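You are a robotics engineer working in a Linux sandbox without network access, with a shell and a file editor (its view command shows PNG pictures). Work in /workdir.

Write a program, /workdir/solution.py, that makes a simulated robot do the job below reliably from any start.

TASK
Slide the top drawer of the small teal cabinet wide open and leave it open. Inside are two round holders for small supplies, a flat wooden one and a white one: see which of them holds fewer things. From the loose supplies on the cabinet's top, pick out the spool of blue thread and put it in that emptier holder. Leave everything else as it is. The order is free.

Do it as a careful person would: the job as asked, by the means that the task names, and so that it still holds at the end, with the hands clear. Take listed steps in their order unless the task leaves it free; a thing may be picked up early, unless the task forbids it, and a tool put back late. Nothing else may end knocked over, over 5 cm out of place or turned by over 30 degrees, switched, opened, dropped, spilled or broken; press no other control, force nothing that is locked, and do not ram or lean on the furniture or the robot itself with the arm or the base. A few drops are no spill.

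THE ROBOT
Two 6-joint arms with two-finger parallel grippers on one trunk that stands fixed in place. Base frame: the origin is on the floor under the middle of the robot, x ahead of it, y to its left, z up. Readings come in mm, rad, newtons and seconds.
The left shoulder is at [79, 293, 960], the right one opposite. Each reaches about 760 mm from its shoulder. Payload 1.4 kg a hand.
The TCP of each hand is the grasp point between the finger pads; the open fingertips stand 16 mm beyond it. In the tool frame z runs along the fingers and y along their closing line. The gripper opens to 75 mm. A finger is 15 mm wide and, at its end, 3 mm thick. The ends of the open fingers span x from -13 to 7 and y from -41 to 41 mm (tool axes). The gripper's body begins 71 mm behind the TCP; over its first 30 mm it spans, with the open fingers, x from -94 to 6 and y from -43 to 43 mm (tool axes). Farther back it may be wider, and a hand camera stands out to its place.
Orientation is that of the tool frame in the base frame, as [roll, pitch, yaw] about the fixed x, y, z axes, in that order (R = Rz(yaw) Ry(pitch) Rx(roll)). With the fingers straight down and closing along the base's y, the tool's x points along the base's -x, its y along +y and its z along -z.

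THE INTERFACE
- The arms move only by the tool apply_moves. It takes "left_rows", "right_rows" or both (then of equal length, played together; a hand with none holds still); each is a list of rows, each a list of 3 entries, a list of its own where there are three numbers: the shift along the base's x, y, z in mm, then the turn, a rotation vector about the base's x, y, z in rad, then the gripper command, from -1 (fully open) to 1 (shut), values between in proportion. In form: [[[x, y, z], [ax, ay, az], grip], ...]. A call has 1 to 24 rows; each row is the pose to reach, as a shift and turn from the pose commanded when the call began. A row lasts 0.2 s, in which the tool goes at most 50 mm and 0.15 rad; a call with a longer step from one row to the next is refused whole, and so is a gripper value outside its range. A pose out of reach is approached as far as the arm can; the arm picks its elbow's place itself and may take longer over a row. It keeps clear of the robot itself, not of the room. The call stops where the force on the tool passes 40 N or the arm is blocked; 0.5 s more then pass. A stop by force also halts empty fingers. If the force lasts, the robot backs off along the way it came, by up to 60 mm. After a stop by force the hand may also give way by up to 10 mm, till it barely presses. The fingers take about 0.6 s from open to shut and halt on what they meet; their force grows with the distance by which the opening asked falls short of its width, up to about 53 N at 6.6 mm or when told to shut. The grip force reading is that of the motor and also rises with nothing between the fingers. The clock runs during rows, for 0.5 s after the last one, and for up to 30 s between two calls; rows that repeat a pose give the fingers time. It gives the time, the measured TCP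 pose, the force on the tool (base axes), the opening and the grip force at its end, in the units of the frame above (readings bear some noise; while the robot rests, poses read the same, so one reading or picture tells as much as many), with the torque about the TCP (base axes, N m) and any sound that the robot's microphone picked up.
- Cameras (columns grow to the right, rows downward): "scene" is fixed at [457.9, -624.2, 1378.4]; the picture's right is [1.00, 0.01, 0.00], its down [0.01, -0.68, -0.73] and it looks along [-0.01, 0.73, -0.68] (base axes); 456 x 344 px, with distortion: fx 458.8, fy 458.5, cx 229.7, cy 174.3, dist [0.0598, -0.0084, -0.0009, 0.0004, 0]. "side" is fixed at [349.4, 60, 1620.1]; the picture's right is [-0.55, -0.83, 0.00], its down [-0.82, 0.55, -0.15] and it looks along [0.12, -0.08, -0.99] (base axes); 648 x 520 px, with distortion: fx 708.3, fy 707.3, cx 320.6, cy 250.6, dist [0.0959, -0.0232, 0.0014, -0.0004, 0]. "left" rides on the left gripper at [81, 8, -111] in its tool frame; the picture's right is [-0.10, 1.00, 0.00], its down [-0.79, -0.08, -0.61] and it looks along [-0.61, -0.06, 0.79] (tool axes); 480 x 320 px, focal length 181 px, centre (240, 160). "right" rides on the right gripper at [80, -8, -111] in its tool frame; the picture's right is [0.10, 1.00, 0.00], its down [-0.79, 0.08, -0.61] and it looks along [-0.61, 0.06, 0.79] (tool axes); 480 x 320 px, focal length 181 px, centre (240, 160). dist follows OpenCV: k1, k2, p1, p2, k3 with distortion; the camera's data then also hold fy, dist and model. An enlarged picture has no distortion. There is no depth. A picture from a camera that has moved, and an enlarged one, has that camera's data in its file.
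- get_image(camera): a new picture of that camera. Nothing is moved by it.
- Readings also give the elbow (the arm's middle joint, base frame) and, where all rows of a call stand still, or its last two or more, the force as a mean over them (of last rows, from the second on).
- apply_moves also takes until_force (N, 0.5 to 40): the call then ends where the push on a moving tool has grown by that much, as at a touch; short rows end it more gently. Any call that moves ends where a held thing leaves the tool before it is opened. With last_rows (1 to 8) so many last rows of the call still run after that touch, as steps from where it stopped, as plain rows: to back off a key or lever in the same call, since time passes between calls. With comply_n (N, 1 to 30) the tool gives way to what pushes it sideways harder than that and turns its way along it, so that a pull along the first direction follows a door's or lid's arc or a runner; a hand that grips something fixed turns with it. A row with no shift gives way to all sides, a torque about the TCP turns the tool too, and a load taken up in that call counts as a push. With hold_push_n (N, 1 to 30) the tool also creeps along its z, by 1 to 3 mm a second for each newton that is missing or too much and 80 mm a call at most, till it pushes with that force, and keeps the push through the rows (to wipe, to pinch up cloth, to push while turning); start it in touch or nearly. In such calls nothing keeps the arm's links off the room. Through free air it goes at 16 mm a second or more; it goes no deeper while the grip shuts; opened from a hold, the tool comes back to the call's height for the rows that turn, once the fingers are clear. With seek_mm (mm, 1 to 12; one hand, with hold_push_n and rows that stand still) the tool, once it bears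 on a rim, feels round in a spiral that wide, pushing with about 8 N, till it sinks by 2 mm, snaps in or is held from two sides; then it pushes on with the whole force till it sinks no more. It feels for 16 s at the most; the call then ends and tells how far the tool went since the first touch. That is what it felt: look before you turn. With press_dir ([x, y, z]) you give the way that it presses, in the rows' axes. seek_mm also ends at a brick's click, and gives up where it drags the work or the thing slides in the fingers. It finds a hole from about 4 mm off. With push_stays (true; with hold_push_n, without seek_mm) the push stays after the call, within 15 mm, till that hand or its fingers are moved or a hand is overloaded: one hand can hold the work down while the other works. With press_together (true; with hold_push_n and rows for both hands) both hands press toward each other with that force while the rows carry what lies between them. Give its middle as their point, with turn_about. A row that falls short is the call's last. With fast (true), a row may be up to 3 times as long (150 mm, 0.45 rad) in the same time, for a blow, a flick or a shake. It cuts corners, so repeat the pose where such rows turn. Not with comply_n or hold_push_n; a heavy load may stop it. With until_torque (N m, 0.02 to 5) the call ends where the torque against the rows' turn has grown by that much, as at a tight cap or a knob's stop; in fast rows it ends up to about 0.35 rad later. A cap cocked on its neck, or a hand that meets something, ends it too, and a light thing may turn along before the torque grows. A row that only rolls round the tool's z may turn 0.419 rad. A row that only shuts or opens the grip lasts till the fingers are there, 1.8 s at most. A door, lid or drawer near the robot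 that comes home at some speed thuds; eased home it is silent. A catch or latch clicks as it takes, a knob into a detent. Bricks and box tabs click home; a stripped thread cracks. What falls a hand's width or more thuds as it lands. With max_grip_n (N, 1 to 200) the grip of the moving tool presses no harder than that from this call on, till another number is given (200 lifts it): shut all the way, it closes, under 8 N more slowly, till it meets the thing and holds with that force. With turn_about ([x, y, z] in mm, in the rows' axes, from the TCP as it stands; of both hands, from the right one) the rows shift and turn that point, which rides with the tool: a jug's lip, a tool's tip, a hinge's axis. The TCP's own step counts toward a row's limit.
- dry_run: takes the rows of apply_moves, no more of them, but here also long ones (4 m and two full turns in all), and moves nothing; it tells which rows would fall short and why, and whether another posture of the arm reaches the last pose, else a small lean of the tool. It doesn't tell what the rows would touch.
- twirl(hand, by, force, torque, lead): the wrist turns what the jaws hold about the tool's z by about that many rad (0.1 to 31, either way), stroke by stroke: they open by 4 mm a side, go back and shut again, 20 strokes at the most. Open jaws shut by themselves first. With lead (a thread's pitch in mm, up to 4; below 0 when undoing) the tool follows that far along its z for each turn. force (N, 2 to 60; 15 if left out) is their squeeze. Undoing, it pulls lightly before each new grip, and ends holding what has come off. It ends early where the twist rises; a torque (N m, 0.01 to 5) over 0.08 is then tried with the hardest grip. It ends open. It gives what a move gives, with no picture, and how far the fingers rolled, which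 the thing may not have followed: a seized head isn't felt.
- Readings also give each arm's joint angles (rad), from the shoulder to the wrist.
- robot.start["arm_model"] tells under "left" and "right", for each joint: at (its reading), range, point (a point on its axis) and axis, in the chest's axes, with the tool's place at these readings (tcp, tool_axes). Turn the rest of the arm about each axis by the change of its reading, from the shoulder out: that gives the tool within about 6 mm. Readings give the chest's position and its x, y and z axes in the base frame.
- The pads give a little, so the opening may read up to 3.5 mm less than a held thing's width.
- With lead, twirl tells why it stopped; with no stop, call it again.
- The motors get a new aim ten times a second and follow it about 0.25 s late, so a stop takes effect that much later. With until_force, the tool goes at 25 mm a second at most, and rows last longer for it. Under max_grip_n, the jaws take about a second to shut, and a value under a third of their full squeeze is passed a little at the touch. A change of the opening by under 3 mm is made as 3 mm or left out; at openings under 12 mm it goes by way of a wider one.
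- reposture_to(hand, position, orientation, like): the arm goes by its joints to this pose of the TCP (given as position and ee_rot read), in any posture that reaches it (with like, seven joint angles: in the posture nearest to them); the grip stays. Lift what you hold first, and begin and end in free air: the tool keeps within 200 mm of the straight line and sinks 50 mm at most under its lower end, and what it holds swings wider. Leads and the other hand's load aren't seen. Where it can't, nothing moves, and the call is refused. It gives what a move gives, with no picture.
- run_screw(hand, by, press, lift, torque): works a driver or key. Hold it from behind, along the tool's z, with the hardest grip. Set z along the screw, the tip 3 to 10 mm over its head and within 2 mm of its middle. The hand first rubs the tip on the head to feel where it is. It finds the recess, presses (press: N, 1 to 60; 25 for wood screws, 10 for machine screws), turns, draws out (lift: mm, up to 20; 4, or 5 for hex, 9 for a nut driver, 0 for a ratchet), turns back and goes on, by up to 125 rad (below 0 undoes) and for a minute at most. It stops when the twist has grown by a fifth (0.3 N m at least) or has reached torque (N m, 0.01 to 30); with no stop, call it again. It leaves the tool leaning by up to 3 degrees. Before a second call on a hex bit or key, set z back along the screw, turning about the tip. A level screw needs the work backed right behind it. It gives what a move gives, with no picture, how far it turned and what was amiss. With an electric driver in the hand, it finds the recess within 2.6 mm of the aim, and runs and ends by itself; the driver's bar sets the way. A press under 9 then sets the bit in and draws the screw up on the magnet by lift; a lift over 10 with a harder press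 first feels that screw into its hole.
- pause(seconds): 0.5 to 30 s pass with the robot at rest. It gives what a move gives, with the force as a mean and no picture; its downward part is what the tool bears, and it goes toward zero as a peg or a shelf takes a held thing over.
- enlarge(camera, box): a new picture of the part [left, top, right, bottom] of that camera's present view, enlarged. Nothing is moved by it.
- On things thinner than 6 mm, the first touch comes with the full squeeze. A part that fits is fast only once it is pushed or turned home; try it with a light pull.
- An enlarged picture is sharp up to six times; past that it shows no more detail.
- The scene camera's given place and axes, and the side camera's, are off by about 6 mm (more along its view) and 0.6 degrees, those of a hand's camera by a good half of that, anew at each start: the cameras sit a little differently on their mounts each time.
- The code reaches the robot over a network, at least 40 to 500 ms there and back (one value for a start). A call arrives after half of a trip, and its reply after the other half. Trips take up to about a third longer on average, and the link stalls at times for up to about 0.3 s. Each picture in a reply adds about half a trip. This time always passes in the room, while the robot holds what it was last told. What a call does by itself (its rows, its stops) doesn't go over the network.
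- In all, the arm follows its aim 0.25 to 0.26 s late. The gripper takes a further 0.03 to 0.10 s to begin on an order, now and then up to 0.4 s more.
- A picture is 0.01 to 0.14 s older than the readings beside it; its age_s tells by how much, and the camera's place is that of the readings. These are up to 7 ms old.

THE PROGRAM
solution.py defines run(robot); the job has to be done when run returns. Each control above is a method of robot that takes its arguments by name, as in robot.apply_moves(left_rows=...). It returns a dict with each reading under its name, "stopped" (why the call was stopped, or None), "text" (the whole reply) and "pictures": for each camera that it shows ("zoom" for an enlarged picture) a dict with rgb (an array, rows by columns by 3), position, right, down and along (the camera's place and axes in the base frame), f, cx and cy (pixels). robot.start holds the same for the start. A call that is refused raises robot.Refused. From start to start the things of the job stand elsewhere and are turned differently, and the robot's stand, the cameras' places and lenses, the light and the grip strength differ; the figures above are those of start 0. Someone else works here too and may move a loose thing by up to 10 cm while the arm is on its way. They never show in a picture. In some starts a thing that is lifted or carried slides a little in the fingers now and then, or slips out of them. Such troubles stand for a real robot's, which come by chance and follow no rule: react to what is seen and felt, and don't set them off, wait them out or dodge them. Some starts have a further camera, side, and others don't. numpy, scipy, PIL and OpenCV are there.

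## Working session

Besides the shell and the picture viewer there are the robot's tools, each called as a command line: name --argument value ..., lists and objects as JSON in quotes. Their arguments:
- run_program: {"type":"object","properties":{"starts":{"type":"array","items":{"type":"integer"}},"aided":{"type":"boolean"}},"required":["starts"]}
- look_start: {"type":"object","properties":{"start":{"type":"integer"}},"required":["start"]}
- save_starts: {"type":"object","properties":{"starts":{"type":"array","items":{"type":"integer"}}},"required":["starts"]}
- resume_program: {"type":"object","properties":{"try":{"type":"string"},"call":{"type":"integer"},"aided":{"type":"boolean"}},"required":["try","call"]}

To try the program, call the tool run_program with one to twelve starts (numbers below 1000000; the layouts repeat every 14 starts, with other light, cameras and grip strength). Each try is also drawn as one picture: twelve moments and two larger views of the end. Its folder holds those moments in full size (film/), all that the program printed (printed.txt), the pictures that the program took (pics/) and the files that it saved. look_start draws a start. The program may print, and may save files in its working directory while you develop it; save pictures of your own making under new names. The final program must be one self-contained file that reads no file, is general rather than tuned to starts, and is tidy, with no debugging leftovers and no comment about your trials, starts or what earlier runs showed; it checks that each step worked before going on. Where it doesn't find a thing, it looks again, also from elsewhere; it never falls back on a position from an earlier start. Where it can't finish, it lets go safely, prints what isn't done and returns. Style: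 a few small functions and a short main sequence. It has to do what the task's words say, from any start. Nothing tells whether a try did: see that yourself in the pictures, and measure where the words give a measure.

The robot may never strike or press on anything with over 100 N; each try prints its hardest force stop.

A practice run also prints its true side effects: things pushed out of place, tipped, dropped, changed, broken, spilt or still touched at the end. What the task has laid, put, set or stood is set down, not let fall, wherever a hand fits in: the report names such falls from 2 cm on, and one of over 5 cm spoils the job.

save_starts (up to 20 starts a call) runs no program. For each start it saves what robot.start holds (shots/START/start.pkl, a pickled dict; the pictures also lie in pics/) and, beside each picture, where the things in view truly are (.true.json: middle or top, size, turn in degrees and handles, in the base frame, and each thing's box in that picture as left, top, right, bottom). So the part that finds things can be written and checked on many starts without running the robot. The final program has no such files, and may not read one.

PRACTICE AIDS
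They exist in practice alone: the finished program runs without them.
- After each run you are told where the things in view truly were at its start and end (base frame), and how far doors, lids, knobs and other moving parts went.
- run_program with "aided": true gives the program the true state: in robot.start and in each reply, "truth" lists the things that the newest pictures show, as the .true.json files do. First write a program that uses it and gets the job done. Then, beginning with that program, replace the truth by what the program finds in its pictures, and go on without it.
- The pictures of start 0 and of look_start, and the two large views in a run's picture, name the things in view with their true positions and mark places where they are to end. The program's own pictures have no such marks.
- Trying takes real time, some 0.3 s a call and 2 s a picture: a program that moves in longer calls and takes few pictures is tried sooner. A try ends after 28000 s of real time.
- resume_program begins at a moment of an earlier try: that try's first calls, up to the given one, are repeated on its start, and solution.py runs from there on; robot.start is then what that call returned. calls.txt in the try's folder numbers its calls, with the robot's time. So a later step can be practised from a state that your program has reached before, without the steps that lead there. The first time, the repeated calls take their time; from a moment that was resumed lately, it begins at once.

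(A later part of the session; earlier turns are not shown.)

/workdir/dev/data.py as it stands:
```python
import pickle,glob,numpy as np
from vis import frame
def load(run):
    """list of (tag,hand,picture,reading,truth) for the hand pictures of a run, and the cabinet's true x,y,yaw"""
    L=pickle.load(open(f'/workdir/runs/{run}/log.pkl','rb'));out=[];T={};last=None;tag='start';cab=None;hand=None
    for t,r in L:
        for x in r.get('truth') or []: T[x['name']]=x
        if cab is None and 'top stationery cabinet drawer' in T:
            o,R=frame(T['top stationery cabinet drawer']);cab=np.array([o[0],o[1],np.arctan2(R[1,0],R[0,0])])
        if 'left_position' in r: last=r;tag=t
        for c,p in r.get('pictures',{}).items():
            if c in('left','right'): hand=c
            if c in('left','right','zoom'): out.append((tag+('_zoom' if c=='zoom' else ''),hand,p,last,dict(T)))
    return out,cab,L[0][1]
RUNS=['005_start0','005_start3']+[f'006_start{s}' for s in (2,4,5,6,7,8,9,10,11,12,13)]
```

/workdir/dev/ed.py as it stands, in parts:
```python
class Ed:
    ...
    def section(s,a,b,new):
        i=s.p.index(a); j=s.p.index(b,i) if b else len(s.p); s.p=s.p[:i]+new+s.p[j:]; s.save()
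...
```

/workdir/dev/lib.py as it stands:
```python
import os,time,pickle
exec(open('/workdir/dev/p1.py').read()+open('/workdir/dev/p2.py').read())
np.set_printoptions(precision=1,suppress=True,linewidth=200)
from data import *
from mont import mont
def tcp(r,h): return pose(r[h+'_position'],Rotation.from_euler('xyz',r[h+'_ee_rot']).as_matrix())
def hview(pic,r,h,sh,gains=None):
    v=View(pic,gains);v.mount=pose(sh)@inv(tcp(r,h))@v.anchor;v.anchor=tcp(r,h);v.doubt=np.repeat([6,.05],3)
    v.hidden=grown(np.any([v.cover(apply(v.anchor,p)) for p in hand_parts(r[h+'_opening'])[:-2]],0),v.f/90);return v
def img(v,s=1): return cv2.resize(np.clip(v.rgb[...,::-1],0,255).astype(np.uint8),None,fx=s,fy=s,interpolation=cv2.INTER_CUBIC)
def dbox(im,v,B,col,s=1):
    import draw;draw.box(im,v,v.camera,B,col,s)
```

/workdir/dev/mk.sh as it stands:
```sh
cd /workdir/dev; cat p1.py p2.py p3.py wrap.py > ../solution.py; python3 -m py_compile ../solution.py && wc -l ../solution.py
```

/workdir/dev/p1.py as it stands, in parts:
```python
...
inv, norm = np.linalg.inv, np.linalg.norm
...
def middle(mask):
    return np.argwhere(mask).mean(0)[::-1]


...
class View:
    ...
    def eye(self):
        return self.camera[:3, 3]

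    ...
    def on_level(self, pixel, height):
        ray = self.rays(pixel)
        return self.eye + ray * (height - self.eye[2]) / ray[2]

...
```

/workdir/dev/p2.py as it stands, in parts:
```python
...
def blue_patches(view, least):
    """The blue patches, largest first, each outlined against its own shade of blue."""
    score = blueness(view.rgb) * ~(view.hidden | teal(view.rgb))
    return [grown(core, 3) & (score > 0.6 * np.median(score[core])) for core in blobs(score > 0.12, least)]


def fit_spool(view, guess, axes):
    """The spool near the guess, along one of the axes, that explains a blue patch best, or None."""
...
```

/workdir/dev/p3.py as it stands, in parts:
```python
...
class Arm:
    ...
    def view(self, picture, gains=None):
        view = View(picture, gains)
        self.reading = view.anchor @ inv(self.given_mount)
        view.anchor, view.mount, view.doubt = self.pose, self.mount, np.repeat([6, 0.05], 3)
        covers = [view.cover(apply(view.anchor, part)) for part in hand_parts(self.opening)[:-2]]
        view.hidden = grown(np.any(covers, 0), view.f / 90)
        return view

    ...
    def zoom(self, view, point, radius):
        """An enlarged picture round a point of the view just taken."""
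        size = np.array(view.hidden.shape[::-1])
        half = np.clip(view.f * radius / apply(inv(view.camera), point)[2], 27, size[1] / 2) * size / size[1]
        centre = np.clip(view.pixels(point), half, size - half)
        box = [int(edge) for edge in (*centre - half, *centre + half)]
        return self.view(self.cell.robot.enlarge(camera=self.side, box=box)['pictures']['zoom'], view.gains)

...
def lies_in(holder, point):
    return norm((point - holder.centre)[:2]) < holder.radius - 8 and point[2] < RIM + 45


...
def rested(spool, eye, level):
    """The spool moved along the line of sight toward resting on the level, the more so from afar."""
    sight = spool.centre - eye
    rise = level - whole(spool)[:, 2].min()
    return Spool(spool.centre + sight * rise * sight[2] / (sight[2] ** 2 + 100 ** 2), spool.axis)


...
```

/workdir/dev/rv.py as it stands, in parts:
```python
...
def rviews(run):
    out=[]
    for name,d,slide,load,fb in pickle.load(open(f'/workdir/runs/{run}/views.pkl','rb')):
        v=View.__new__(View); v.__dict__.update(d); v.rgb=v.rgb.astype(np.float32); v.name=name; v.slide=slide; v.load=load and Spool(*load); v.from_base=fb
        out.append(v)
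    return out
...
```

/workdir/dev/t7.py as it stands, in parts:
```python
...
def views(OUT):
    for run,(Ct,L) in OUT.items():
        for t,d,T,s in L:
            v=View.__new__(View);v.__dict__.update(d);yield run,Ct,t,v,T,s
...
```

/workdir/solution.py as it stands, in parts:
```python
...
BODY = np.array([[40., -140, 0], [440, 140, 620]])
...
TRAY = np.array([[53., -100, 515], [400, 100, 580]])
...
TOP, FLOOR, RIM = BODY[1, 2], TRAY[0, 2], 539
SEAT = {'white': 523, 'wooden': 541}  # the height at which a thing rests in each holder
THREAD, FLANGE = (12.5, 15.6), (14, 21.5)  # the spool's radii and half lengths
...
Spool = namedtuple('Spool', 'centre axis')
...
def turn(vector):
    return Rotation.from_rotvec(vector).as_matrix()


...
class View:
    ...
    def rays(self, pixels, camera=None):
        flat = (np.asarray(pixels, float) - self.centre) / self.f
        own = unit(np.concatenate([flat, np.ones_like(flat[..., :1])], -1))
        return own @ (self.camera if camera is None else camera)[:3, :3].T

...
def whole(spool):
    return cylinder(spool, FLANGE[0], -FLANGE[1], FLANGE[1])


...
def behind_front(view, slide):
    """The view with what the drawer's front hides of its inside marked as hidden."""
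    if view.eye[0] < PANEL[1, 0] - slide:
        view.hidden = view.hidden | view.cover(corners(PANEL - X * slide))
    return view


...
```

```bash
cd /workdir; cat dev/wrap.py; cat dev/tt.sh dev/sm.py dev/rv.py; ls runs/016_start34; head -c 9000 runs/016_start34/trace.txt
```

```text
# ---- development wrapper
import pickle, traceback, sys, time
np.set_printoptions(precision=1, suppress=True, linewidth=220)
_LOG, _TR, _DEPTH = [], open('trace.txt', 'w'), [0]
def _log(*a): print('  ' * _DEPTH[0], *a, file=_TR, flush=True)
def _short(x):
    if isinstance(x, np.ndarray) and x.shape == (4, 4):
        return f'<{x[:3,3]} z{(x[:3,2]*100).round()}>'
    if isinstance(x, (View, Arm, Cell)): return getattr(x, 'side', type(x).__name__)
    if isinstance(x, Fit): return f'fit {x.match:.2f} slide {x.slide:.0f}'
    if isinstance(x, (Spool, Holder)): return type(x).__name__ + str([_short(i) for i in x]).replace("'", '')
    if isinstance(x, np.ndarray): return str(x.round(2) if abs(x).max(initial=0) <= 1 else x.astype(int).reshape(-1, 6).tolist() if x.ndim == 3 else x).replace('\n', '')[:400]
    if isinstance(x, (list, tuple)): return '[' + ','.join(_short(i) for i in x[:8]) + ']'
    if isinstance(x, (float, np.floating)): return f'{x:.2f}'
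    return str(x)[:60]
def _traced(f, name, args=True):
    def g(*a, **k):
        if args: _log(name, *[_short(i) for i in a], k or '')
        _DEPTH[0] += 1
        try: r = f(*a, **k)
        finally: _DEPTH[0] -= 1
        extra = ''
        if name == 'look':
            extra = f'err {a[0].error * np.repeat([1, 57.3], 3)} pose {_short(a[0].pose)}'
        if name in ('look', 'zoom'):
            _LOG.append((name, dict(vars(r), rgb=np.clip(r.rgb, 0, 255).astype(np.uint8)), a[0].cell.slide, a[0].load and tuple(a[0].load), a[0].cell.from_base)); extra += f' #{len(_LOG)-1}'
        if name in ('move', 'set_fingers'): extra = f'at {_short(a[0].pose)} open {a[0].opening}'
        if r is not None or extra or not args: _log('=>', '' if args else name, _short(r), extra)
        return r
    return g
for _n in 'find_cabinet pull_handle push_front survey_drawer emptier_holder spot_spool search_top search_drawer plan_grasp pick_up let_go plan_release set_down carry_to_holder put_on_top holder_moved'.split():
    if _n in globals(): globals()[_n] = _traced(globals()[_n], _n)
for _n in 'fit_views fit_spool find_holder things_in clutter_boxes mount_shift'.split():
    globals()[_n] = _traced(globals()[_n], _n, False)
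for _n in 'look zoom move set_fingers park'.split():
    setattr(Arm, _n, _traced(getattr(Arm, _n), _n, _n in ('move', 'park')))
_CELL = []; _ci = Cell.__init__
def _init(s, r): _CELL.append(s); _ci(s, r)
Cell.__init__ = _init
class _Spy:
    def __init__(s, r): s.r = r; s.start = r.start; s.Refused = r.Refused
    def __getattr__(s, n):
        def f(**k):
            r = getattr(s.r, n)(**k)
            if n == 'apply_moves':
                h = 'left' if 'left_rows' in k else 'right'
                odd = [l[:200] for l in r['text'].split('\n') if 'reach' in l or 'sound' in l.lower() or 'heard' in l]
                _log('.', r['time'], 'F', r[h + '_ft_force'], r['stopped'] or '', odd or '')
            if n in ('get_image',) and r.get('truth') and _CELL:
                _log('T', *[f"{t['name'][-6:]} {apply(_CELL[0].from_base, t['centre'])} {t.get('tilt', '')}" for t in r['truth'] if t['name'] in ('thread spool', 'button dish')], *[t['now'] for t in r['truth'] if t['name'].startswith('top stat')])
            if n == 'dry_run' and any('short' in a for a in r): _log('.', {a: str(b)[:130] for a, b in r.items() if 'short' in a})
            return r
        return f
_run = run
def run(robot):
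    try: _run(_Spy(robot))
    except Exception: traceback.print_exc(file=sys.stdout); traceback.print_exc(file=_TR)
    finally: pickle.dump(_LOG, open('views.pkl', 'wb')); _TR.close()
# usage: tt.sh run from_pattern [n]
awk -v p="$2" '$0~p{f=1} f' /workdir/runs/$1/trace.txt | head -${3:-60} | sed -e 's/  */ /g' -e 's/\. /./g' -e 's/=> fit_views .*100.\]>,/fit /' | cut -c1-170
# one-line-per-event summary of runs
import sys,glob,re
for run in sorted(glob.glob('/workdir/runs/'+sys.argv[1]+'*'),key=lambda r:int(r.split('start')[1])):
    T=open(run+'/trace.txt').read().split('\n'); ev=[]
    for i,l in enumerate(T):
        s=l.strip()
        for k,n in (('pull_handle','pull'),('push_front','push'),('search_top','top'),('search_drawer','drawer'),('pick_up','pick'),('carry_to','carry'),('set_down','set'),('park','park'),('put_on_top','PUT'),('Traceback','CRASH')):
            if s.startswith(k): ev.append(n)
        if s.startswith('.') and 'out of reach' in s: ev.append('!reach('+re.sub(r'.*\(row \d+: ','',s)[:22]+')')
        elif re.match(r'\. [\d.]+ F \[.*?\] \S',s): ev.append('!'+s.split('] ',1)[1][:70])
        if 'find_holder None' in s: ev.append('h?')
    print(run.split('/')[-1],*ev)
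import sys, pickle
sys.path.insert(0,'/workdir/dev')
from lib import *
def rviews(run):
    out=[]
    for name,d,slide,load,fb in pickle.load(open(f'/workdir/runs/{run}/views.pkl','rb')):
        v=View.__new__(View); v.__dict__.update(d); v.rgb=v.rgb.astype(np.float32); v.name=name; v.slide=slide; v.load=load and Spool(*load); v.from_base=fb
        out.append(v)
    return out
if __name__=='__main__':
    vs=rviews(sys.argv[1]); ims=[]
    for k in map(int,sys.argv[2:]):
        v=vs[k]; im=v.rgb.clip(0,255).astype(np.uint8).copy()
        im=cv2.resize(im,(480,320))
        cv2.putText(im,str(k),(5,20),0,0.7,(255,255,0),2); ims.append(im)
    while len(ims)%3: ims.append(ims[0]*0)
    cv2.imwrite('/workdir/viz/rv.png',np.vstack([np.hstack(ims[i:i+3]) for i in range(0,len(ims),3)])[...,::-1])
calls.txt
film
film.png
pics
printed.txt
solution.py
trace.txt
views.pkl
 => mount_shift [ 2.  -1.5  6.8] 
 => mount_shift [ 4.5  0.2 -3.2] 
 find_cabinet Cell 
   => fit_views fit 0.85 slide 0 
   => fit_views fit 0.85 slide 0 
   => fit_views fit 0.85 slide 0 
   park right 
     move right <[-213.4 -168.8  915.8] z[   0.    1. -100.]> 
       . 3.8 F [0.2, -0.6, -0.9]  
     =>  True at <[-213.2 -168.9  915.8] z[   0.    1. -100.]> open 74.9
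     move right <[-282.9 -306.9  960. ] z[ 17.   0. -98.]> 
       . 5.8 F [3.4, 1.7, 1.6]  
     =>  True at <[-280.4 -306.8  959.5] z[ 18.  -1. -98.]> open 74.9
   move left <[-100.   40.  840.] z[ 37.   0. -93.]> 150 
     . 8.6 F [-1.7, 2.4, 0.9]  
   =>  True at <[-101.7   41.8  843.2] z[ 38.  -0. -93.]> open 74.9
     T  spool [ 91.3 -57.7 641. ] 0 0.0
     => fit_views fit 0.99 slide 0 
   => look View err [ 2.3  3.9 -1.8  0.   2.1  0.7] pose <[-99.8  45.8 841.3] z[ 34.   0. -94.]> #0
   => fit_views fit 0.88 slide 0 
 pull_handle Cell 0 
   move left <[-41.   24.4 623.1] z[ 49. -15. -86.]> 150 
     . 12.1 F [-3.3, 1.2, 4.1]  
   =>  True at <[-38.1  22.5 624.5] z[ 49. -16. -86.]> open 38.0
     T  spool [ 92.3 -56.3 641. ] 0 0.0
     => fit_views fit 0.42 slide 0 
   => look View err [ 1.1  3.4 -3.3  0.4  2.3  0.3] pose <[-38.7  22.8 623.3] z[ 48. -16. -86.]> #1
   move left <[-13.8  16.2 576. ] z[ 49. -15. -86.]> 60 
     . 14.3 F [-6.8, 3.9, 6.2]  
   =>  True at <[-11.6  13.  578.5] z[ 50. -16. -85.]> open 38.0
   move left <[-13.8  16.2 576. ] z[ 49. -15. -86.]> 60 
     . 15.3 F [-0.9, 0.1, 2.4]  
   =>  True at <[-13.4  15.2 576. ] z[ 49. -15. -86.]> open 38.0
   move left <[ -1.5  12.4 554.6] z[ 49. -15. -86.]> 60 
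     . 16.8 F [-5.2, 3.5, 4.4]  
   =>  True at <[ -2.1  13.1 554.4] z[ 50. -15. -86.]> open 38.0
     . 19.6 F [5.8, -4.0, -0.1]  
   => set_fingers None at <[ -1.1  13.6 554.6] z[ 49. -14. -86.]> open 11.8
   . {'left hand would fall short': "row 1 (row 1: the arm would meet the robot's body; short by 29.0 mm and 0.035 rad; no clear posture reaches the last pose from her"}
   . {'left hand would fall short': "row 1 (row 1: the arm would meet the robot's body; short by 4.0 mm and 0.0 rad; no clear posture reaches the last pose from here; "}
   move left <[-270.6   12.3  554.9] z[ 21. -10. -97.]> {'speed': 60}
     . 23.0 F [6.5, -4.0, -0.5]  
     . 26.0 F [4.1, -2.4, 0.0]  
   =>  True at <[-254.9    8.3  551.7] z[ 27. -11. -96.]> open 12.2
     . 27.4 F [1.5, 0.2, -0.4]  
   => set_fingers None at <[-264.2   13.   548.5] z[ 24. -10. -97.]> open 34.6
   move left <[-256.2   13.   628.5] z[ 24. -10. -97.]> {'speed': 60}
     . 29.6 F [2.4, -1.8, -3.1]  
   =>  True at <[-266.8   17.1  624. ] z[ 20.  -9. -97.]> open 34.2
 move left <[-110.   15.  760.] z[ 17.   0. -98.]> 150 
   . 32.1 F [-7.9, 7.6, 1.5]  
 =>  True at <[-109.7   12.4  767.8] z[ 18.  -1. -98.]> open 74.9
   T  spool [ 92.3 -56.3 641. ] 0 n dish [-131.8  -40.2  526. ] 0 249.9
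   => fit_views fit 0.47 slide 254 
 => look View err [ 1.7  2.3 -3.1 -0.1  2.4  0.4] pose <[-109.9   11.6  768.2] z[ 18.  -2. -98.]> #2
 push_front Cell 
   move left <[-175.9   20.   646. ] z[-17.   0. -98.]> 150 
     . 34.3 F [4.0, -2.4, -0.7]  
   =>  True at <[-173.3   18.1  647.3] z[-17.  -0. -99.]> open 39.5
     T  spool [ 92.3 -56.3 641. ] 0 n dish [-131.8  -40.2  526. ] 0 249.9
     => fit_views fit 0.47 slide 254 
   => look View err [ 1.7  5.4 -3.5 -0.5  1.4  1.3] pose <[-174.3   22.3  646.3] z[-15.  -1. -99.]> #3
   move left <[-175.9   20.   596. ] z[-17.   0. -98.]> 60 
     . 36.4 F [0.8, -0.8, 0.6]  
   =>  True at <[-174.    19.7  595.6] z[-17.  -0. -98.]> open 0.0
   move left <[-175.9   20.   596. ] z[-17.   0. -98.]> 60 
     . 37.3 F [-3.4, 4.1, 1.9]  
   =>  True at <[-177.7   21.8  594.4] z[-18.   1. -98.]> open 0.0
   move left <[-175.9   20.   596. ] z[-17.   0. -98.]> 60 
     . 38.6 F [5.0, -3.4, -2.7]  
   =>  True at <[-178.8   22.7  590.2] z[-18.   0. -98.]> open 0.0
   move left <[-243.   20.  596.] z[-17.   0. -98.]> 50 
     . 40.8 F [8.2, -3.7, -7.4]  
   =>  True at <[-227.2   21.2  592.4] z[-12.   0. -99.]> open 0.0
   move left <[-243.   20.  596.] z[-17.   0. -98.]> 50 
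     . 42.0 F [7.0, -1.9, -6.1]  
   =>  True at <[-238.9   20.8  593.2] z[-16.   0. -99.]> open 0.0
   move left <[-243.   20.  596.] z[-17.   0. -98.]> 50 
     . 43.0 F [4.1, 0.5, -4.9]  
   =>  True at <[-244.2   20.3  594.6] z[-17.  -0. -98.]> open 0.0
   move left <[-229.2   20.3  594.6] z[-17.  -0. -98.]> {'speed': 60}
     . 44.2 F [-2.4, 0.4, 1.6]  
   =>  True at <[-242.4   16.1  606. ] z[-21.  -0. -98.]> open 0.0
   move left <[-242.4   16.1  666. ] z[-21.  -0. -98.]> 
     . 45.6 F [2.5, -3.8, -3.0]  
   =>  True at <[-245.    17.7  659.3] z[-23.   0. -97.]> open 0.0
 move left <[-110.   15.  760.] z[ 17.   0. -98.]> 150 
   . 47.6 F [-5.2, 4.1, 0.3]  
 =>  True at <[-113.2   14.2  759.2] z[ 15.   0. -99.]> open 74.9
   T  spool [ 92.3 -56.3 641. ] 0 n dish [-181.8  -40.4  526. ] 0 299.8
   => fit_views fit 0.61 slide 302 
 => look View err [ 1.6  2.4 -4.9 -0.2  2.1  0.6] pose <[-113.6   11.4  758.1] z[ 14.   0. -99.]> #4
 emptier_holder Cell 
   survey_drawer Cell [[-110,15,760],10,90] 
     move left <[-110.   15.  760.] z[ 17.   0. -98.]> 150 
       . 48.8 F [3.9, -4.7, -1.2]  
     =>  True at <[-109.    14.2  759.3] z[ 17.   0. -98.]> open 74.9
       T  spool [ 92.3 -56.3 641. ] 0 n dish [-181.8  -40.4  526. ] 0 299.8
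       => fit_views fit 0.53 slide 302 
     => look View err [ 1.4  2.  -5.1 -0.   2.2  0.5] pose <[-110.    14.3  758.7] z[ 17.   0. -99.]> #5
     => find_holder Holder[white, [-180.  -45.  539.], 51] 
     => find_holder Holder[wooden, [-182.   53.  539.], 41] 
   =>  View 
   => zoom View  #6
   => things_in None 
   => zoom View  #7
   => things_in [[-16.4  12.6   0. ],[ -0.7 -18.    0. ],[14.9 15.5  0. ]] 
   survey_drawer Cell [[-30,35,700],20,90] 
     move left <[-30.  35. 700.] z[ 34.   0. -94.]> 150 
       . 51.5 F [3.9, -2.9, -0.1]  
     =>  True at <[-26.5  31.  712.8] z[ 36.  -1. -93.]> open 74.9
       T  spool [ 92.3 -56.3 641. ] 0 n dish [-181.8  -40.4  526. ] 0 299.8
       => fit_views fit 0.49 slide 302 
     => look View err [ 2.7  2.9 -4.7  0.   2.   0. ] pose <[-25.9  32.5 712.7] z[ 36.  -1. -93.]> #8
     => find_holder Holder[white, [-179.  -42.  539.], 50] 
     => find_holder Holder[wooden, [-182.   55.  539.], 40] 
   =>  View 
   => zoom View  #9
   => things_in [] 
   => zoom View  #10
   => things_in [[-16.4  12.9   0. ],[ -1.1 -17.6   0. ],[14.5 15.8  0. ]] 
 =>  [white,[]] 
 search_top Cell 
   move left <[ 10.  10. 790.] z[ 57.   0. -82.]> 150 
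     . 54.0 F [1.1, -1.8, -2.3]  
   =>  True at <[  7.3  16.2 773.1] z[ 55.   2. -83.]> open 74.9
     T  spool [ 92.3 -56.3 641. ] 0 n dish [-181.8  -40.4  526. ] 0 299.8
     => fit_views fit 0.55 slide 302 
   => look View err [ 2.4  3.7 -4.9  0.2  2.2  0.6] pose <[  6.8  17.6 772.6] z[ 55.   3. -84.]> #11
   spot_spool left View 
     => zoom View  #12
     => fit_spool Spool[[ 95.1 -63.7 642.9], [0. 0. 1.]] 
   =>  Spool[[ 95.8 -64.5 641.7], [0. 0. 1.]] 
   move left <[-100.   40.  840.] z[ 37.   0. -93.]> 150 
     . 56.3 F [3.8, -3.3, 0.0]  
   =>  True at <[-94.   37.7 848.4] z[ 40.   3. -92.]> open 74.9
     T  spool [ 92.3 -56.3 641. ] 0 n dish [-181.8  -40.4  526. ] 0 299.8
     => fit_views fit 0.64 slide 302 
   => look View err [ 1.1  3.6 -4.1  0.2  1.9  0.3] pose <[-96.1  37.7 848.9] z[ 41.   3. -91.]> #13
   spot_spool left View 
     => zoom View  #14
     => fit_spool None 
     => zoom View  #15
     => fit_spool Spool[[ 99.9 -66.2 637.1], [0. 0. 1.]] 
   =>  Spool[[ 96.3 -63.9 641. ], [0. 0. 1.]] 
   move left <[-100.  -50.  780.] z[ 64.   0. -77.]> 150 
     . 59.7 F [-0.1, 2.0, 1.7]  
   =>  True at <[-100.8  -52.8  790.3] z[ 64.   2. -77.]> open 74.9
     T  spool [ 92.3 -56.3 641. ] 0 299.8
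     => fit_views fit 0.60 slide 302 
   => look View err [ 2.1  4.2 -5.3  0.5  2.   0.1] pose <[-99.5 -52.4 789.2] z[ 64.   2. -77.]> #16
   spot_spool left View 
     => zoom View  #17
     => fit_spool Spool[[ 96.9 -62.4 643.4], [0. 0. 1.]] 
   =>  Spool[[ 99.5 -62.5 642. ], [0. 0. 1.]] 
   => clutter_boxes [[233, 17, 620, 300, 63, 638], [152, -94, 620, 192, -27, 638], [236, -85, 620, 294, -60, 638], [236, -76, 620, 255, -60, 720]] 
 =>  Spool[[ 99.5 -62.5 642. ], [0. 0. 1.]] 
 park left 
   move left <[-99.5 -52.4 889.2] z[ 64.   2. -77.]> 
     . 61.8 F [0.5, 0.3, -1.9]  
   =>  True at <[-102.8  -47.6  871.1] z[ 62.   3. -78.]> open 74.9
   move left <[-284.1  294.2  960. ] z[ 17.   0. -98.]> 
     . 65.4 F [4.3, -0.4, 2.1]  
   =>  True at <[-282.5  288.3  970.1] z[ 19.  -0. -98.]> open 74.9
 search_top Cell 
   move right <[ 10. -10. 790.] z[ 57.   0. -82.]> 150 
     . 69.2 F [1.3, 0.2, 0.0]  
   =>  True at <[  9.8 -10.3 797.3] z[ 57.   1. -82.]> open 74.9
     T  spool [ 92.3 -56.3 641. ] 0 n dish [-181.8  -40.4  526. ] 0 299.8
     => fit_views fit 0.54 slide 302 
   => look View err [ 0.9 -2.5  0.9 -2.3 -1.7 -0.1] pose <[ 10.3 -13.6 798.3] z[ 60.  -3. -80.]> 
```

```bash
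cd /workdir; awk '/^ search_top/{c++} c>=2' runs/016_start34/trace.txt | sed -e 's/  */ /g' -e 's/\. /./g' | cut -c1-190 | sed -n 20,130p
```

```text
 spot_spool right View 
 => zoom View #22
 => fit_spool Spool[[ 98.5 -60.9 637.6], [0.0.1.]] 
 => Spool[[ 95.2 -61.7 641.1], [0.0.1.]] 
 move right <[-100.50.780.] z[ 64.0.-77.]> 150 
 .75.3 F [-2.3, -3.8, 1.4] 
 => True at <[-98.6 53.2 790.8] z[ 68.3.-73.]> open 74.9
 T spool [ 92.3 -56.3 641.] 0 299.8
 => fit_views fit 0.61 slide 302 
 => look View err [ 1.9 -6.4 2.1 -2.6 -2.1 0.3] pose <[-97.9 52.5 790.5] z[ 69.2.-73.]> #23
 spot_spool right View 
 => zoom View #24
 => fit_spool Spool[[ 98.8 -63.4 641.7], [0.0.1.]] 
 => Spool[[ 99.-63.4 641.5], [0.0.1.]] 
 => clutter_boxes [[233, 17, 620, 297, 66, 638], [152, -91, 620, 189, -27, 638], [233, -82, 620, 306, -60, 638]] 
 => Spool[[ 99.-63.4 641.5], [0.0.1.]] 
 plan_grasp right Spool[[ 99.-63.4 641.5], [0.0.1.]] 
 => [<[ 97.8 -63.8 647.] z[ 74.20.-64.]>,55] 
 pick_up right Spool[[ 99.-63.4 641.5], [0.0.1.]] <[ 97.8 -63.8 647.] z[ 74.20.-64.]> 
 move right <[ 46.-77.6 712.] z[ 74.20.-64.]> 150 
 .78.6 F [-4.6, -1.6, 2.5] 
 => True at <[ 44.7 -77.7 710.2] z[ 74.18.-65.]> open 55.1
 T spool [127.1 -17.1 641.] 0 299.8
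 => fit_views fit 0.62 slide 302 
 => look View err [ 0.5 -5.5 2.1 -2.3 -1.2 -0.1] pose <[ 42.9 -76.8 710.2] z[ 73.18.-66.]> #25
 spot_spool right View 
 => zoom View #26
 => fit_spool Spool[[133.-21.7 642.6], [0.0.1.]] 
 => Spool[[134.2 -21.1 642.2], [0.0.1.]] 
 => False 
 search_top Cell 
 move right <[ 10.-10.790.] z[ 57.0.-82.]> 150 
 .82.5 F [1.4, 0.0, 0.6] 
 => True at <[ 11.6 -9.3 790.4] z[ 57.-3.-82.]> open 74.9
 T spool [127.1 -17.1 641.] 0 n dish [-181.8 -40.4 526.] 0 299.8
 => fit_views fit 0.62 slide 302 
 => look View err [ 0.8 -5.1 3.-2.4 -1.5 0.3] pose <[ 11.7 -9.6 791.2] z[ 57.-2.-82.]> #27
 spot_spool right View 
 => zoom View #28
 => fit_spool None 
 => zoom View #29
 => fit_spool Spool[[131.9 -21.3 638.5], [0.0.1.]] 
 => Spool[[129.9 -22.641.1], [0.0.1.]] 
 move right <[-100.-40.840.] z[ 37.0.-93.]> 150 
 .85.1 F [8.8, 5.7, -0.8] 
 => True at <[-100.-42.4 829.8] z[ 38.-2.-93.]> open 74.9
 T spool [127.1 -17.1 641.] 0 n dish [-181.8 -40.4 526.] 0 299.8
 => fit_views fit 0.64 slide 302 
 => look View err [ 1.5 -6.1 2.5 -2.2 -1.8 0.9] pose <[-99.9 -44.3 829.] z[ 38.-1.-93.]> #30
 spot_spool right View 
 => zoom View #31
 => fit_spool Spool[[135.2 -21.1 637.8], [0.0.1.]] 
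 => Spool[[131.7 -22.3 641.1], [0.0.1.]] 
 move right <[-100.50.780.] z[ 64.0.-77.]> 150 
 .88.4 F [-1.6, -2.4, 1.9] 
 => True at <[-98.5 52.3 792.8] z[ 68.3.-73.]> open 74.9
 T spool [127.1 -17.1 641.] 0 299.8
 => fit_views fit 0.61 slide 302 
 => look View err [ 1.7 -6.5 2.3 -2.6 -2.0.3] pose <[-98.7 52.1 792.2] z[ 68.2.-73.]> #32
 spot_spool right View 
 => zoom View #33
 => fit_spool Spool[[135.2 -23.6 641.6], [0.0.1.]] 
 => Spool[[135.3 -23.6 641.5], [0.0.1.]] 
 => clutter_boxes [[233, 17, 620, 297, 66, 638], [152, -91, 620, 189, -27, 638], [233, -82, 620, 312, -57, 638], [233, -79, 620, 249, -60, 720]] 
 => Spool[[135.3 -23.6 641.5], [0.0.1.]] 
 plan_grasp right Spool[[135.3 -23.6 641.5], [0.0.1.]] 
 => [<[129.2 -25.2 656.1] z[ 93.25.-26.]>,55] 
 pick_up right Spool[[135.3 -23.6 641.5], [0.0.1.]] <[129.2 -25.2 656.1] z[ 93.25.-26.]> 
 move right <[ 63.9 -42.7 694.3] z[ 93.25.-26.]> 150 
 .91.6 F [-4.2, -1.6, 3.1] 
 => True at <[ 62.-41.1 693.3] z[ 93.26.-27.]> open 55.1
 T spool [127.1 -17.1 641.] 0 299.8
 => fit_views fit 0.56 slide 302 
 => look View err [ 1.5 -6.1.3 -2.-1.1 -0.4] pose <[ 61.5 -40.7 691.9] z[ 93.25.-28.]> #34
 spot_spool right View 
 => zoom View #35
 => fit_spool Spool[[136.1 -21.7 643.5], [0.0.1.]] 
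 => False 
 search_top Cell 
 move right <[ 10.-10.790.] z[ 57.0.-82.]> 150 
 .95.6 F [-6.1, -7.1, 0.9] 
 => True at <[ 11.8 -12.2 787.9] z[ 57.-4.-82.]> open 74.9
 T spool [127.1 -17.1 641.] 0 n dish [-181.8 -40.4 526.] 0 299.8
 => fit_views fit 0.58 slide 302 
 => look View err [ 1.3 -5.8 3.7 -2.3 -1.5 0.4] pose <[ 11.5 -12.5 790.5] z[ 58.-3.-82.]> #36
 spot_spool right View 
 => zoom View #37
 => fit_spool None 
 => zoom View #38
 => fit_spool Spool[[132.8 -21.4 638.5], [0.0.1.]] 
 => Spool[[130.8 -22.1 641.1], [0.0.1.]] 
 move right <[-100.-40.840.] z[ 37.0.-93.]> 150 
 .98.3 F [4.5, 2.9, -1.0] 
 => True at <[-97.2 -40.4 831.8] z[ 38.-1.-92.]> open 74.9
 T spool [127.1 -17.1 641.] 0 n dish [-181.8 -40.4 526.] 0 299.8
 => fit_views fit 0.64 slide 302 
 => look View err [ 1.9 -6.3 2.8 -2.2 -1.8 0.9] pose <[-97.-41.5 830.7] z[ 39.-1.-92.]> #39
 spot_spool right View 
 => zoom View #40
 => fit_spool Spool[[133.9 -21.6 639.3], [0.0.1.]] 
 => Spool[[131.8 -22.3 641.3], [0.0.1.]] 
 move right <[-100.50.780.] z[ 64.0.-77.]> 150 
 .101.7 F [-1.6, -1.5, 1.4] 
 => True at <[-101.8 52.7 791.] z[ 68.4.-73.]> open 74.9
 T spool [127.1 -17.1 641.] 0 299.8
 => fit_views fit 0.61 slide 302 
 => look View err [ 2.1 -6.8 2.4 -2.5 -2.0.3] pose <[-101.7 52.3 790.3] z[ 68.2.-73.]> #41
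 spot_spool right View 
 => zoom View #42
 => fit_spool Spool[[135.7 -23.9 641.4], [0.0.1.]] 
 => Spool[[135.5 -23.8 641.5], [0.0.1.]] 
```

```bash
cd /workdir; python3 dev/rv.py 016_start34 25 26 32 33 34 35; python3 - <<'E'
import sys; sys.path.insert(0,'/workdir/dev')
from rv import *
vs=rviews('016_start34')
v=vs[34]; print(v.eye)
for p in blue_patches(v,4): print(p.sum(), v.on_level(middle(p),642))
E
cat runs/016_start38/printed.txt;  awk '/^ pick_up/{c++} c>=1' runs/016_start38/trace.txt | sed -e 's/  */ /g' -e 's/\. /./g' | cut -c1-190 | grep -v '^ \.' | head -70
```

```text
[-64.78 -82.27 642.58]
701 [ 66.53 -42.74 642.  ]
The wooden holder has 3 things, the white one 0.
Not done: the spool is out of reach, or there is no room to take it.
 pick_up left Spool[[157.9 14.3 641.6], [0.0.1.]] <[156.8 14.6 653.] z[ 79.-21.-57.]> 
 move left <[101.4 29.4 713.1] z[ 79.-21.-57.]> 150 
 => True at <[ 97.5 31.7 711.] z[ 78.-20.-59.]> open 54.5
 T spool [208.5 0.4 641.] 0 303.1
 => fit_views fit 0.69 slide 306 
 => look View err [-1.5 4.9 -4.7 2.2 0.3 0.5] pose <[ 96.2 28.5 709.4] z[ 77.-21.-60.]> #18
 spot_spool left View 
 => zoom View #19
 => fit_spool Spool[[215.2 1.2 642.6], [0.0.1.]] 
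 => Spool[[216.5 0.9 642.2], [0.0.1.]] 
 => False 
 search_top Cell 
 move left <[ 10.10.790.] z[ 57.0.-82.]> 150 
 => True at <[ 6.9 12.7 772.8] z[ 53.2.-85.]> open 74.5
 T spool [208.5 0.4 641.] 0 n dish [-183.8 -44.3 526.] 0 303.1
 => fit_views fit 0.62 slide 306 
 => look View err [-0.6 7.2 -1.2 2.4 -0.1 0.] pose <[ 8.5 14.777.] z[ 53.2.-85.]> #20
 spot_spool left View 
 => zoom View #21
 => fit_spool Spool[[214.7 1.2 639.7], [0.0.1.]] 
 => Spool[[213.1.7 641.2], [0.0.1.]] 
 move left <[-100.40.840.] z[ 37.0.-93.]> 150 
 => True at <[-93.7 40.847.2] z[ 41.2.-91.]> open 74.5
 T spool [208.5 0.4 641.] 0 n dish [-183.8 -44.3 526.] 0 303.1
 => fit_views fit 0.63 slide 306 
 => look View err [-2.1 6.6 -0.5 2.3 -0.7 -0.2] pose <[-94.6 38.8 848.4] z[ 41.2.-91.]> #22
 spot_spool left View 
 => zoom View #23
 => fit_spool None 
 => zoom View #24
 => fit_spool Spool[[220.-0.6 635.7], [0.0.1.]] 
 => Spool[[213.2 1.3 640.9], [0.0.1.]] 
 move left <[-100.-50.780.] z[ 64.0.-77.]> 150 
 => True at <[-101.9 -53.6 790.3] z[ 68.-2.-73.]> open 74.5
 T spool [208.5 0.4 641.] 0 303.1
 => fit_views fit 0.58 slide 306 
 => look View err [ 0.4 8.1 -2.2 2.8 -0.8 0.2] pose <[-99.2 -52.5 788.9] z[ 68.-1.-73.]> #25
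 spot_spool left View 
 => zoom View #26
 => fit_spool Spool[[219.4 3.8 641.3], [0.0.1.]] 
 => Spool[[219.3.8 641.5], [0.0.1.]] 
 => clutter_boxes [[164, 53, 620, 225, 99, 638], [83, -58, 620, 117, 6, 638], [167, -49, 620, 222, -24, 638], [242, -37, 620, 300, -15, 638], [167, -40, 620, 180, -24, 720]] 
 => Spool[[219.3.8 641.5], [0.0.1.]] 
 plan_grasp left Spool[[219.3.8 641.5], [0.0.1.]] 
 => [None,None] 
 park left 
 move left <[-99.2 -52.5 888.9] z[ 68.-1.-73.]> 
 => True at <[-101.8 -46.8 872.] z[ 67.2.-74.]> open 74.5
 move left <[-229.9 290.9 960.] z[ 17.-0.-98.]> 
 => True at <[-229.3 288.2 965.1] z[ 18.1.-98.]> open 74.5
```

View /workdir/viz/rv.png

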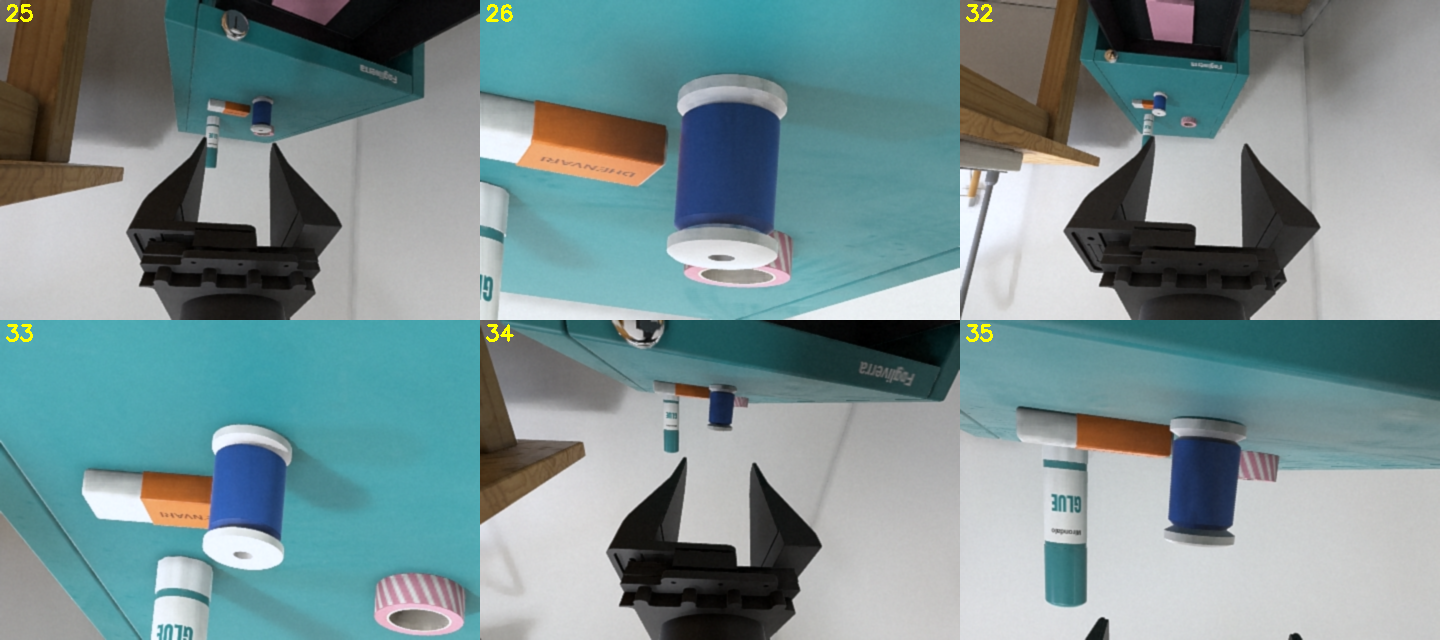

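```bash
cd /workdir; python3 - <<'E'
import pickle,glob
s=pickle.load(open(sorted(glob.glob('shots/*/start.pkl'))[0],'rb'))
for j in s['arm_model']['left']['joints'] if 'joints' in s['arm_model']['left'] else [s['arm_model']['left']]: print(j)
E
cat dev/kin.py; cat dev/lib.py; cat dev/ed.py; ls runs | tail -50 | tr '\n' ' '
```

```text
{'at': [0.34907, 0.43459, 0.0, 1.83661, 0.86376, 1.57464, 0.34784], 'range': [[-2.58309, 3.01942], [-1.53589, 2.05949], [0.0, 0.0], [0.03491, 3.05433], [-1.53589, 1.53589], [0.03491, 3.10669], [-2.05949, 2.05949]], 'point': [[60.0, 300.0, -40.9], [78.8, 293.1, 0.0], [78.8, 293.1, 0.0], [183.2, 255.1, 239.5], [395.6, 177.8, 127.4], [433.2, 164.2, 53.7], [396.3, 177.7, 18.1]], 'axis': [[0.0, 0.0, -1.0], [0.342, 0.9397, 0.0], [0.0, 0.0, 0.0], [0.342, 0.9397, 0.0], [0.342, 0.9397, 0.0], [0.9397, -0.342, 0.0066], [-0.0075, -0.0013, 1.0]], 'slides': [False, False, False, False, False, False, False], 'tcp': [353.3, 177.9, -113.2], 'tool_axes': [[-1.0, 0.0012, -0.0075], [0.0012, 1.0, 0.0013], [0.0075, 0.0013, -1.0]]}
import numpy as np,pickle
from scipy.spatial.transform import Rotation as Rot
from scipy.optimize import least_squares
def rv(v): return Rot.from_rotvec(v).as_matrix()
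class Kin:
    def __init__(s,start,hand):
        m=start['arm_model'][hand]; s.at=np.array(m['at']); s.rng=np.array(m['range'])
        s.c=np.array(start['chest position'])
        s.pt=np.array(m['point'])+s.c; s.ax=np.array(m['axis']); s.tcp=np.array(m['tcp'])+s.c; s.R=np.array(m['tool_axes']).T
        s.free=[0,1,3,4,5,6]
    def fk(s,q):
        R=np.eye(3);t=np.zeros(3);pts=[]
        for i in range(7):
            pts.append(R@s.pt[i]+t)
            if i==2: continue
            r=rv(s.ax[i]/np.linalg.norm(s.ax[i])*(q[i]-s.at[i]))
            t=t+R@(s.pt[i]-r@s.pt[i]);R=R@r
        return R@s.tcp+t,R@s.R,np.array(pts)
    def ik(s,p,R,q0=None):
        q0=s.at if q0 is None else q0
        def full(x):
            q=np.zeros(7);q[s.free]=x;return q
        def res(x):
            a,b,_=s.fk(full(x));return np.r_[a-p,300*Rot.from_matrix(b@R.T).as_rotvec()]
        lo,hi=s.rng[s.free].T
        r=least_squares(res,np.clip(q0[s.free],lo+1e-3,hi-1e-3),bounds=(lo,hi),max_nfev=40)
        q=full(r.x);return q,np.linalg.norm(r.fun),np.minimum(r.x-lo,hi-r.x)
def tool(az,tilt,roll):
    "fingers lean by tilt from straight down toward azimuth az; roll about tool z"
    R0=np.diag([-1.,1,-1])
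    return rv([0,0,az])@rv([0,-tilt,0])@R0@rv([0,0,roll])
import os,time,pickle
exec(open('/workdir/dev/p1.py').read()+open('/workdir/dev/p2.py').read())
np.set_printoptions(precision=1,suppress=True,linewidth=200)
from data import *
from mont import mont
def tcp(r,h): return pose(r[h+'_position'],Rotation.from_euler('xyz',r[h+'_ee_rot']).as_matrix())
def hview(pic,r,h,sh,gains=None):
    v=View(pic,gains);v.mount=pose(sh)@inv(tcp(r,h))@v.anchor;v.anchor=tcp(r,h);v.doubt=np.repeat([6,.05],3)
    v.hidden=grown(np.any([v.cover(apply(v.anchor,p)) for p in hand_parts(r[h+'_opening'])[:-2]],0),v.f/90);return v
def img(v,s=1): return cv2.resize(np.clip(v.rgb[...,::-1],0,255).astype(np.uint8),None,fx=s,fy=s,interpolation=cv2.INTER_CUBIC)
def dbox(im,v,B,col,s=1):
    import draw;draw.box(im,v,v.camera,B,col,s)
class Ed:
    def __init__(s,f): s.f='/workdir/dev/'+f; s.p=open(s.f).read()
    def rep(s,a,b):
        assert s.p.count(a)==1,(s.p.count(a),a); s.p=s.p.replace(a,b); s.save()
    def section(s,a,b,new):
        i=s.p.index(a); j=s.p.index(b,i) if b else len(s.p); s.p=s.p[:i]+new+s.p[j:]; s.save()
    def save(s): open(s.f,'w').write(s.p)
005_start0 005_start3 006_start10 006_start11 006_start12 006_start13 006_start2 006_start4 006_start5 006_start6 006_start7 006_start8 006_start9 007_start12 007_start26 008_start12 009_start12 010_start10 011_start1 012_start14 012_start16 012_start17 012_start18 012_start19 012_start20 012_start21 013_start20 013_start22 013_start23 013_start24 013_start25 013_start26 013_start27 014_start28 014_start29 014_start30 014_start31 014_start32 014_start33 014_start34 014_start35 014_start36 014_start37 014_start38 014_start39 015_start2 016_start28 016_start32 016_start34 016_start38 
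```

```bash
cd /workdir; cat > dev/t22.py <<'E'
import sys,glob,os; sys.path.insert(0,'/workdir/dev')
from rv import *
rows=[]
for run in sorted(os.listdir('/workdir/runs')):
    if run[:3] not in sys.argv[1:] or not os.path.exists(f'/workdir/runs/{run}/views.pkl'): continue
    vs=rviews(run); out=[]
    for k,v in enumerate(vs):
        if v.name!='zoom' or v.load: continue
        ps=blue_patches(v,150)
        if not ps: continue
        g=v.on_level(middle(ps[0]),641.2)
        if not (50<g[0]<300) or v.eye[2]<670: continue
        s=fit_spool(v,g,[Z])
        if s is None: continue
        r=(v.eye[2]-s.centre[2])/(v.eye[2]-641.2); d=norm(s.centre-v.eye); el=np.degrees(np.arcsin((v.eye[2]-s.centre[2])/d))
        if 0.85<r<1.15: rows.append((r,d,el)); out.append(f'{r:.3f}@{d:.0f}/{el:.0f}')
    print(run,*out)
rows=np.array(rows)
for lo,hi in ((0,20),(20,35),(35,50),(50,65),(65,90)):
    m=(rows[:,2]>=lo)&(rows[:,2]<hi)
    if m.any(): print(lo,hi,m.sum(),np.median(rows[m,0]).round(3),rows[m,0].std().round(3),np.median(rows[m,1]).round())
E
python3 dev/t22.py 013 014 016
```

```text
013_start20 1.018@433/41 0.992@373/29 1.014@412/46 0.994@382/26 0.982@211/22 0.999@171/13
013_start22
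013_start23 1.000@393/45 0.987@365/30 0.979@208/38 0.966@159/28 0.998@370/48 0.984@376/28 0.993@214/47 0.983@167/37
013_start24 1.008@442/39 0.993@427/24 0.937@133/31 1.007@388/46 0.986@382/27 0.989@211/42 0.983@166/33
013_start25 1.017@457/39 0.992@367/28 0.996@392/47 0.986@384/25 0.966@207/27 0.964@167/17
013_start26 0.987@344/31 0.989@353/28
013_start27 1.005@396/47 0.993@420/26 1.000@218/41 0.995@175/33
014_start28 1.003@446/39 0.995@384/28 1.003@403/46 0.984@400/24 0.979@268/29 1.009@440/39 0.995@429/25 1.003@461/40 0.996@416/24
014_start29 1.000@372/50 0.980@370/28 0.996@225/51 0.982@170/42
014_start30 1.005@452/41 0.991@424/25 0.995@220/51 0.991@176/41
014_start31 1.008@381/49 0.990@381/27 1.016@227/52 0.993@179/40
014_start32 1.001@371/48 0.984@368/29 0.977@203/32 0.988@207/18 1.005@404/43 0.988@388/27 0.978@194/18
014_start33 1.010@412/45 0.999@368/28 0.995@269/36 1.016@481/38 1.001@419/24 0.994@419/43 0.989@423/25 0.982@211/37 0.964@166/28
014_start34 1.012@428/41 0.988@371/28 1.015@416/46 0.995@386/26 0.981@274/17 1.014@439/41 0.998@409/26 1.007@437/42 0.988@397/24
014_start35 1.022@502/35 1.008@438/25 0.995@218/47 0.984@172/37
014_start36
014_start37 1.009@401/46 0.991@364/30 0.986@208/38 0.973@168/28
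014_start38 1.015@451/39 0.995@432/24 0.976@208/15
014_start39 1.007@454/40 0.986@365/28 1.011@405/48 0.991@393/26 0.971@211/28 0.973@172/18
016_start28 0.993@337/43 1.005@454/40 0.992@382/28 0.998@284/58 1.002@396/46 0.990@406/25 0.974@212/38 0.966@168/27
016_start32 0.990@251/60 1.004@381/50 0.985@369/28 0.976@203/32 0.976@162/23
016_start34 0.992@309/45 1.014@438/42 0.988@371/28 1.034@305/58 1.013@401/45 0.998@393/26 0.983@258/18 1.012@318/51 1.010@431/41 0.998@418/25 1.012@319/51 1.007@429/41 1.000@421/25 1.004@320/50 1.009@431/41 1.000@417/25 1.011@321/51 1.009@432/41 0.999@418/25 1.007@322/50 1.011@430/41 1.001@421/25 1.010@321/51 1.010@431/41 1.003@421/25 1.005@321/50 1.007@428/41 1.000@418/25 1.007@320/50 1.009@431/41 1.000@417/25
016_start38 0.995@320/46 1.014@461/41 0.996@433/24 0.980@272/15 1.006@369/40 1.021@511/37 1.000@492/21
0 20 9 0.98 0.009 207.0
20 35 61 0.99 0.012 382.0
35 50 65 1.006 0.011 403.0
50 65 12 1.007 0.011 311.0
```

```bash
cd /workdir/dev; python3 - <<'E'
from ed import Ed
e=Ed('p3.py')
e.section('def spot_spool','def search_top','''def rested(spool, eye, level, doubt=100):
    """The spool moved along the line of sight toward resting on the level: the more so, the
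    farther the eye is above it, compared with the doubt."""
    sight = spool.centre - eye
    rise = level - whole(spool)[:, 2].min()
    return Spool(spool.centre + sight * rise * sight[2] / (sight[2] ** 2 + doubt ** 2), spool.axis)


def spot_spool(arm, view):
    """The spool, if the view just taken shows it on the top or in the drawer."""
    axes = [Z] + [turn(Z * angle) @ X for angle in np.arange(0, np.pi, np.pi / 18)]
    drawer = np.array([TRAY[0] - X * arm.cell.slide, [BODY[0, 0], TRAY[1, 1], FLOOR]])
    for patch, box in itertools.product(blue_patches(view, 4), (BODY, drawer)):
        distance = view.f * np.sqrt(4 * np.prod(THREAD) / patch.sum())
        guess = rested(Spool(view.eye + distance * view.rays(middle(patch)), Z), view.eye, box[1, 2], 20).centre
        if np.all(abs(guess - box.mean(0))[:2] < np.ptp(box, axis=0)[:2] / 2 + 15):
            near = arm.zoom(view, guess, 40)
            spool = fit_spool(near if box is BODY else behind_front(near, arm.cell.slide), guess, axes)
            if spool and norm(spool.centre - guess) < 15 + 0.15 * norm(guess - view.eye):
                seats = [SEAT[kind] for kind, holder in arm.cell.holders.items() if lies_in(holder, guess)]
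                return rested(spool, view.eye, max(seats, default=box[1, 2]))
    return None


''')
E
cd ..; sh dev/mk.sh; grep -n "def rested" solution.py; cat runs/016_start34/calls.txt | sed -n 45,75p | cut -c1-150
```

```text
1005 ../solution.py
755:def rested(spool, eye, level, doubt=100):
45 56.6 s enlarge
46 56.9 s enlarge
47 59.7 s apply_moves
48 59.8 s get_image
49 60.0 s enlarge
50 61.8 s apply_moves
51 65.4 s apply_moves
52 69.2 s apply_moves
53 69.2 s get_image
54 69.5 s enlarge
55 69.8 s enlarge
56 71.8 s apply_moves
57 72.0 s get_image
58 72.3 s enlarge
59 75.3 s apply_moves
60 75.4 s get_image
61 75.6 s enlarge
62 76.4 s dry_run
63 78.6 s apply_moves
64 78.7 s get_image
65 78.9 s enlarge
66 82.5 s apply_moves
67 82.6 s get_image
68 82.8 s enlarge
69 83.1 s enlarge
70 85.1 s apply_moves
71 85.2 s get_image
72 85.4 s enlarge
73 88.4 s apply_moves
74 88.5 s get_image
75 88.8 s enlarge
```

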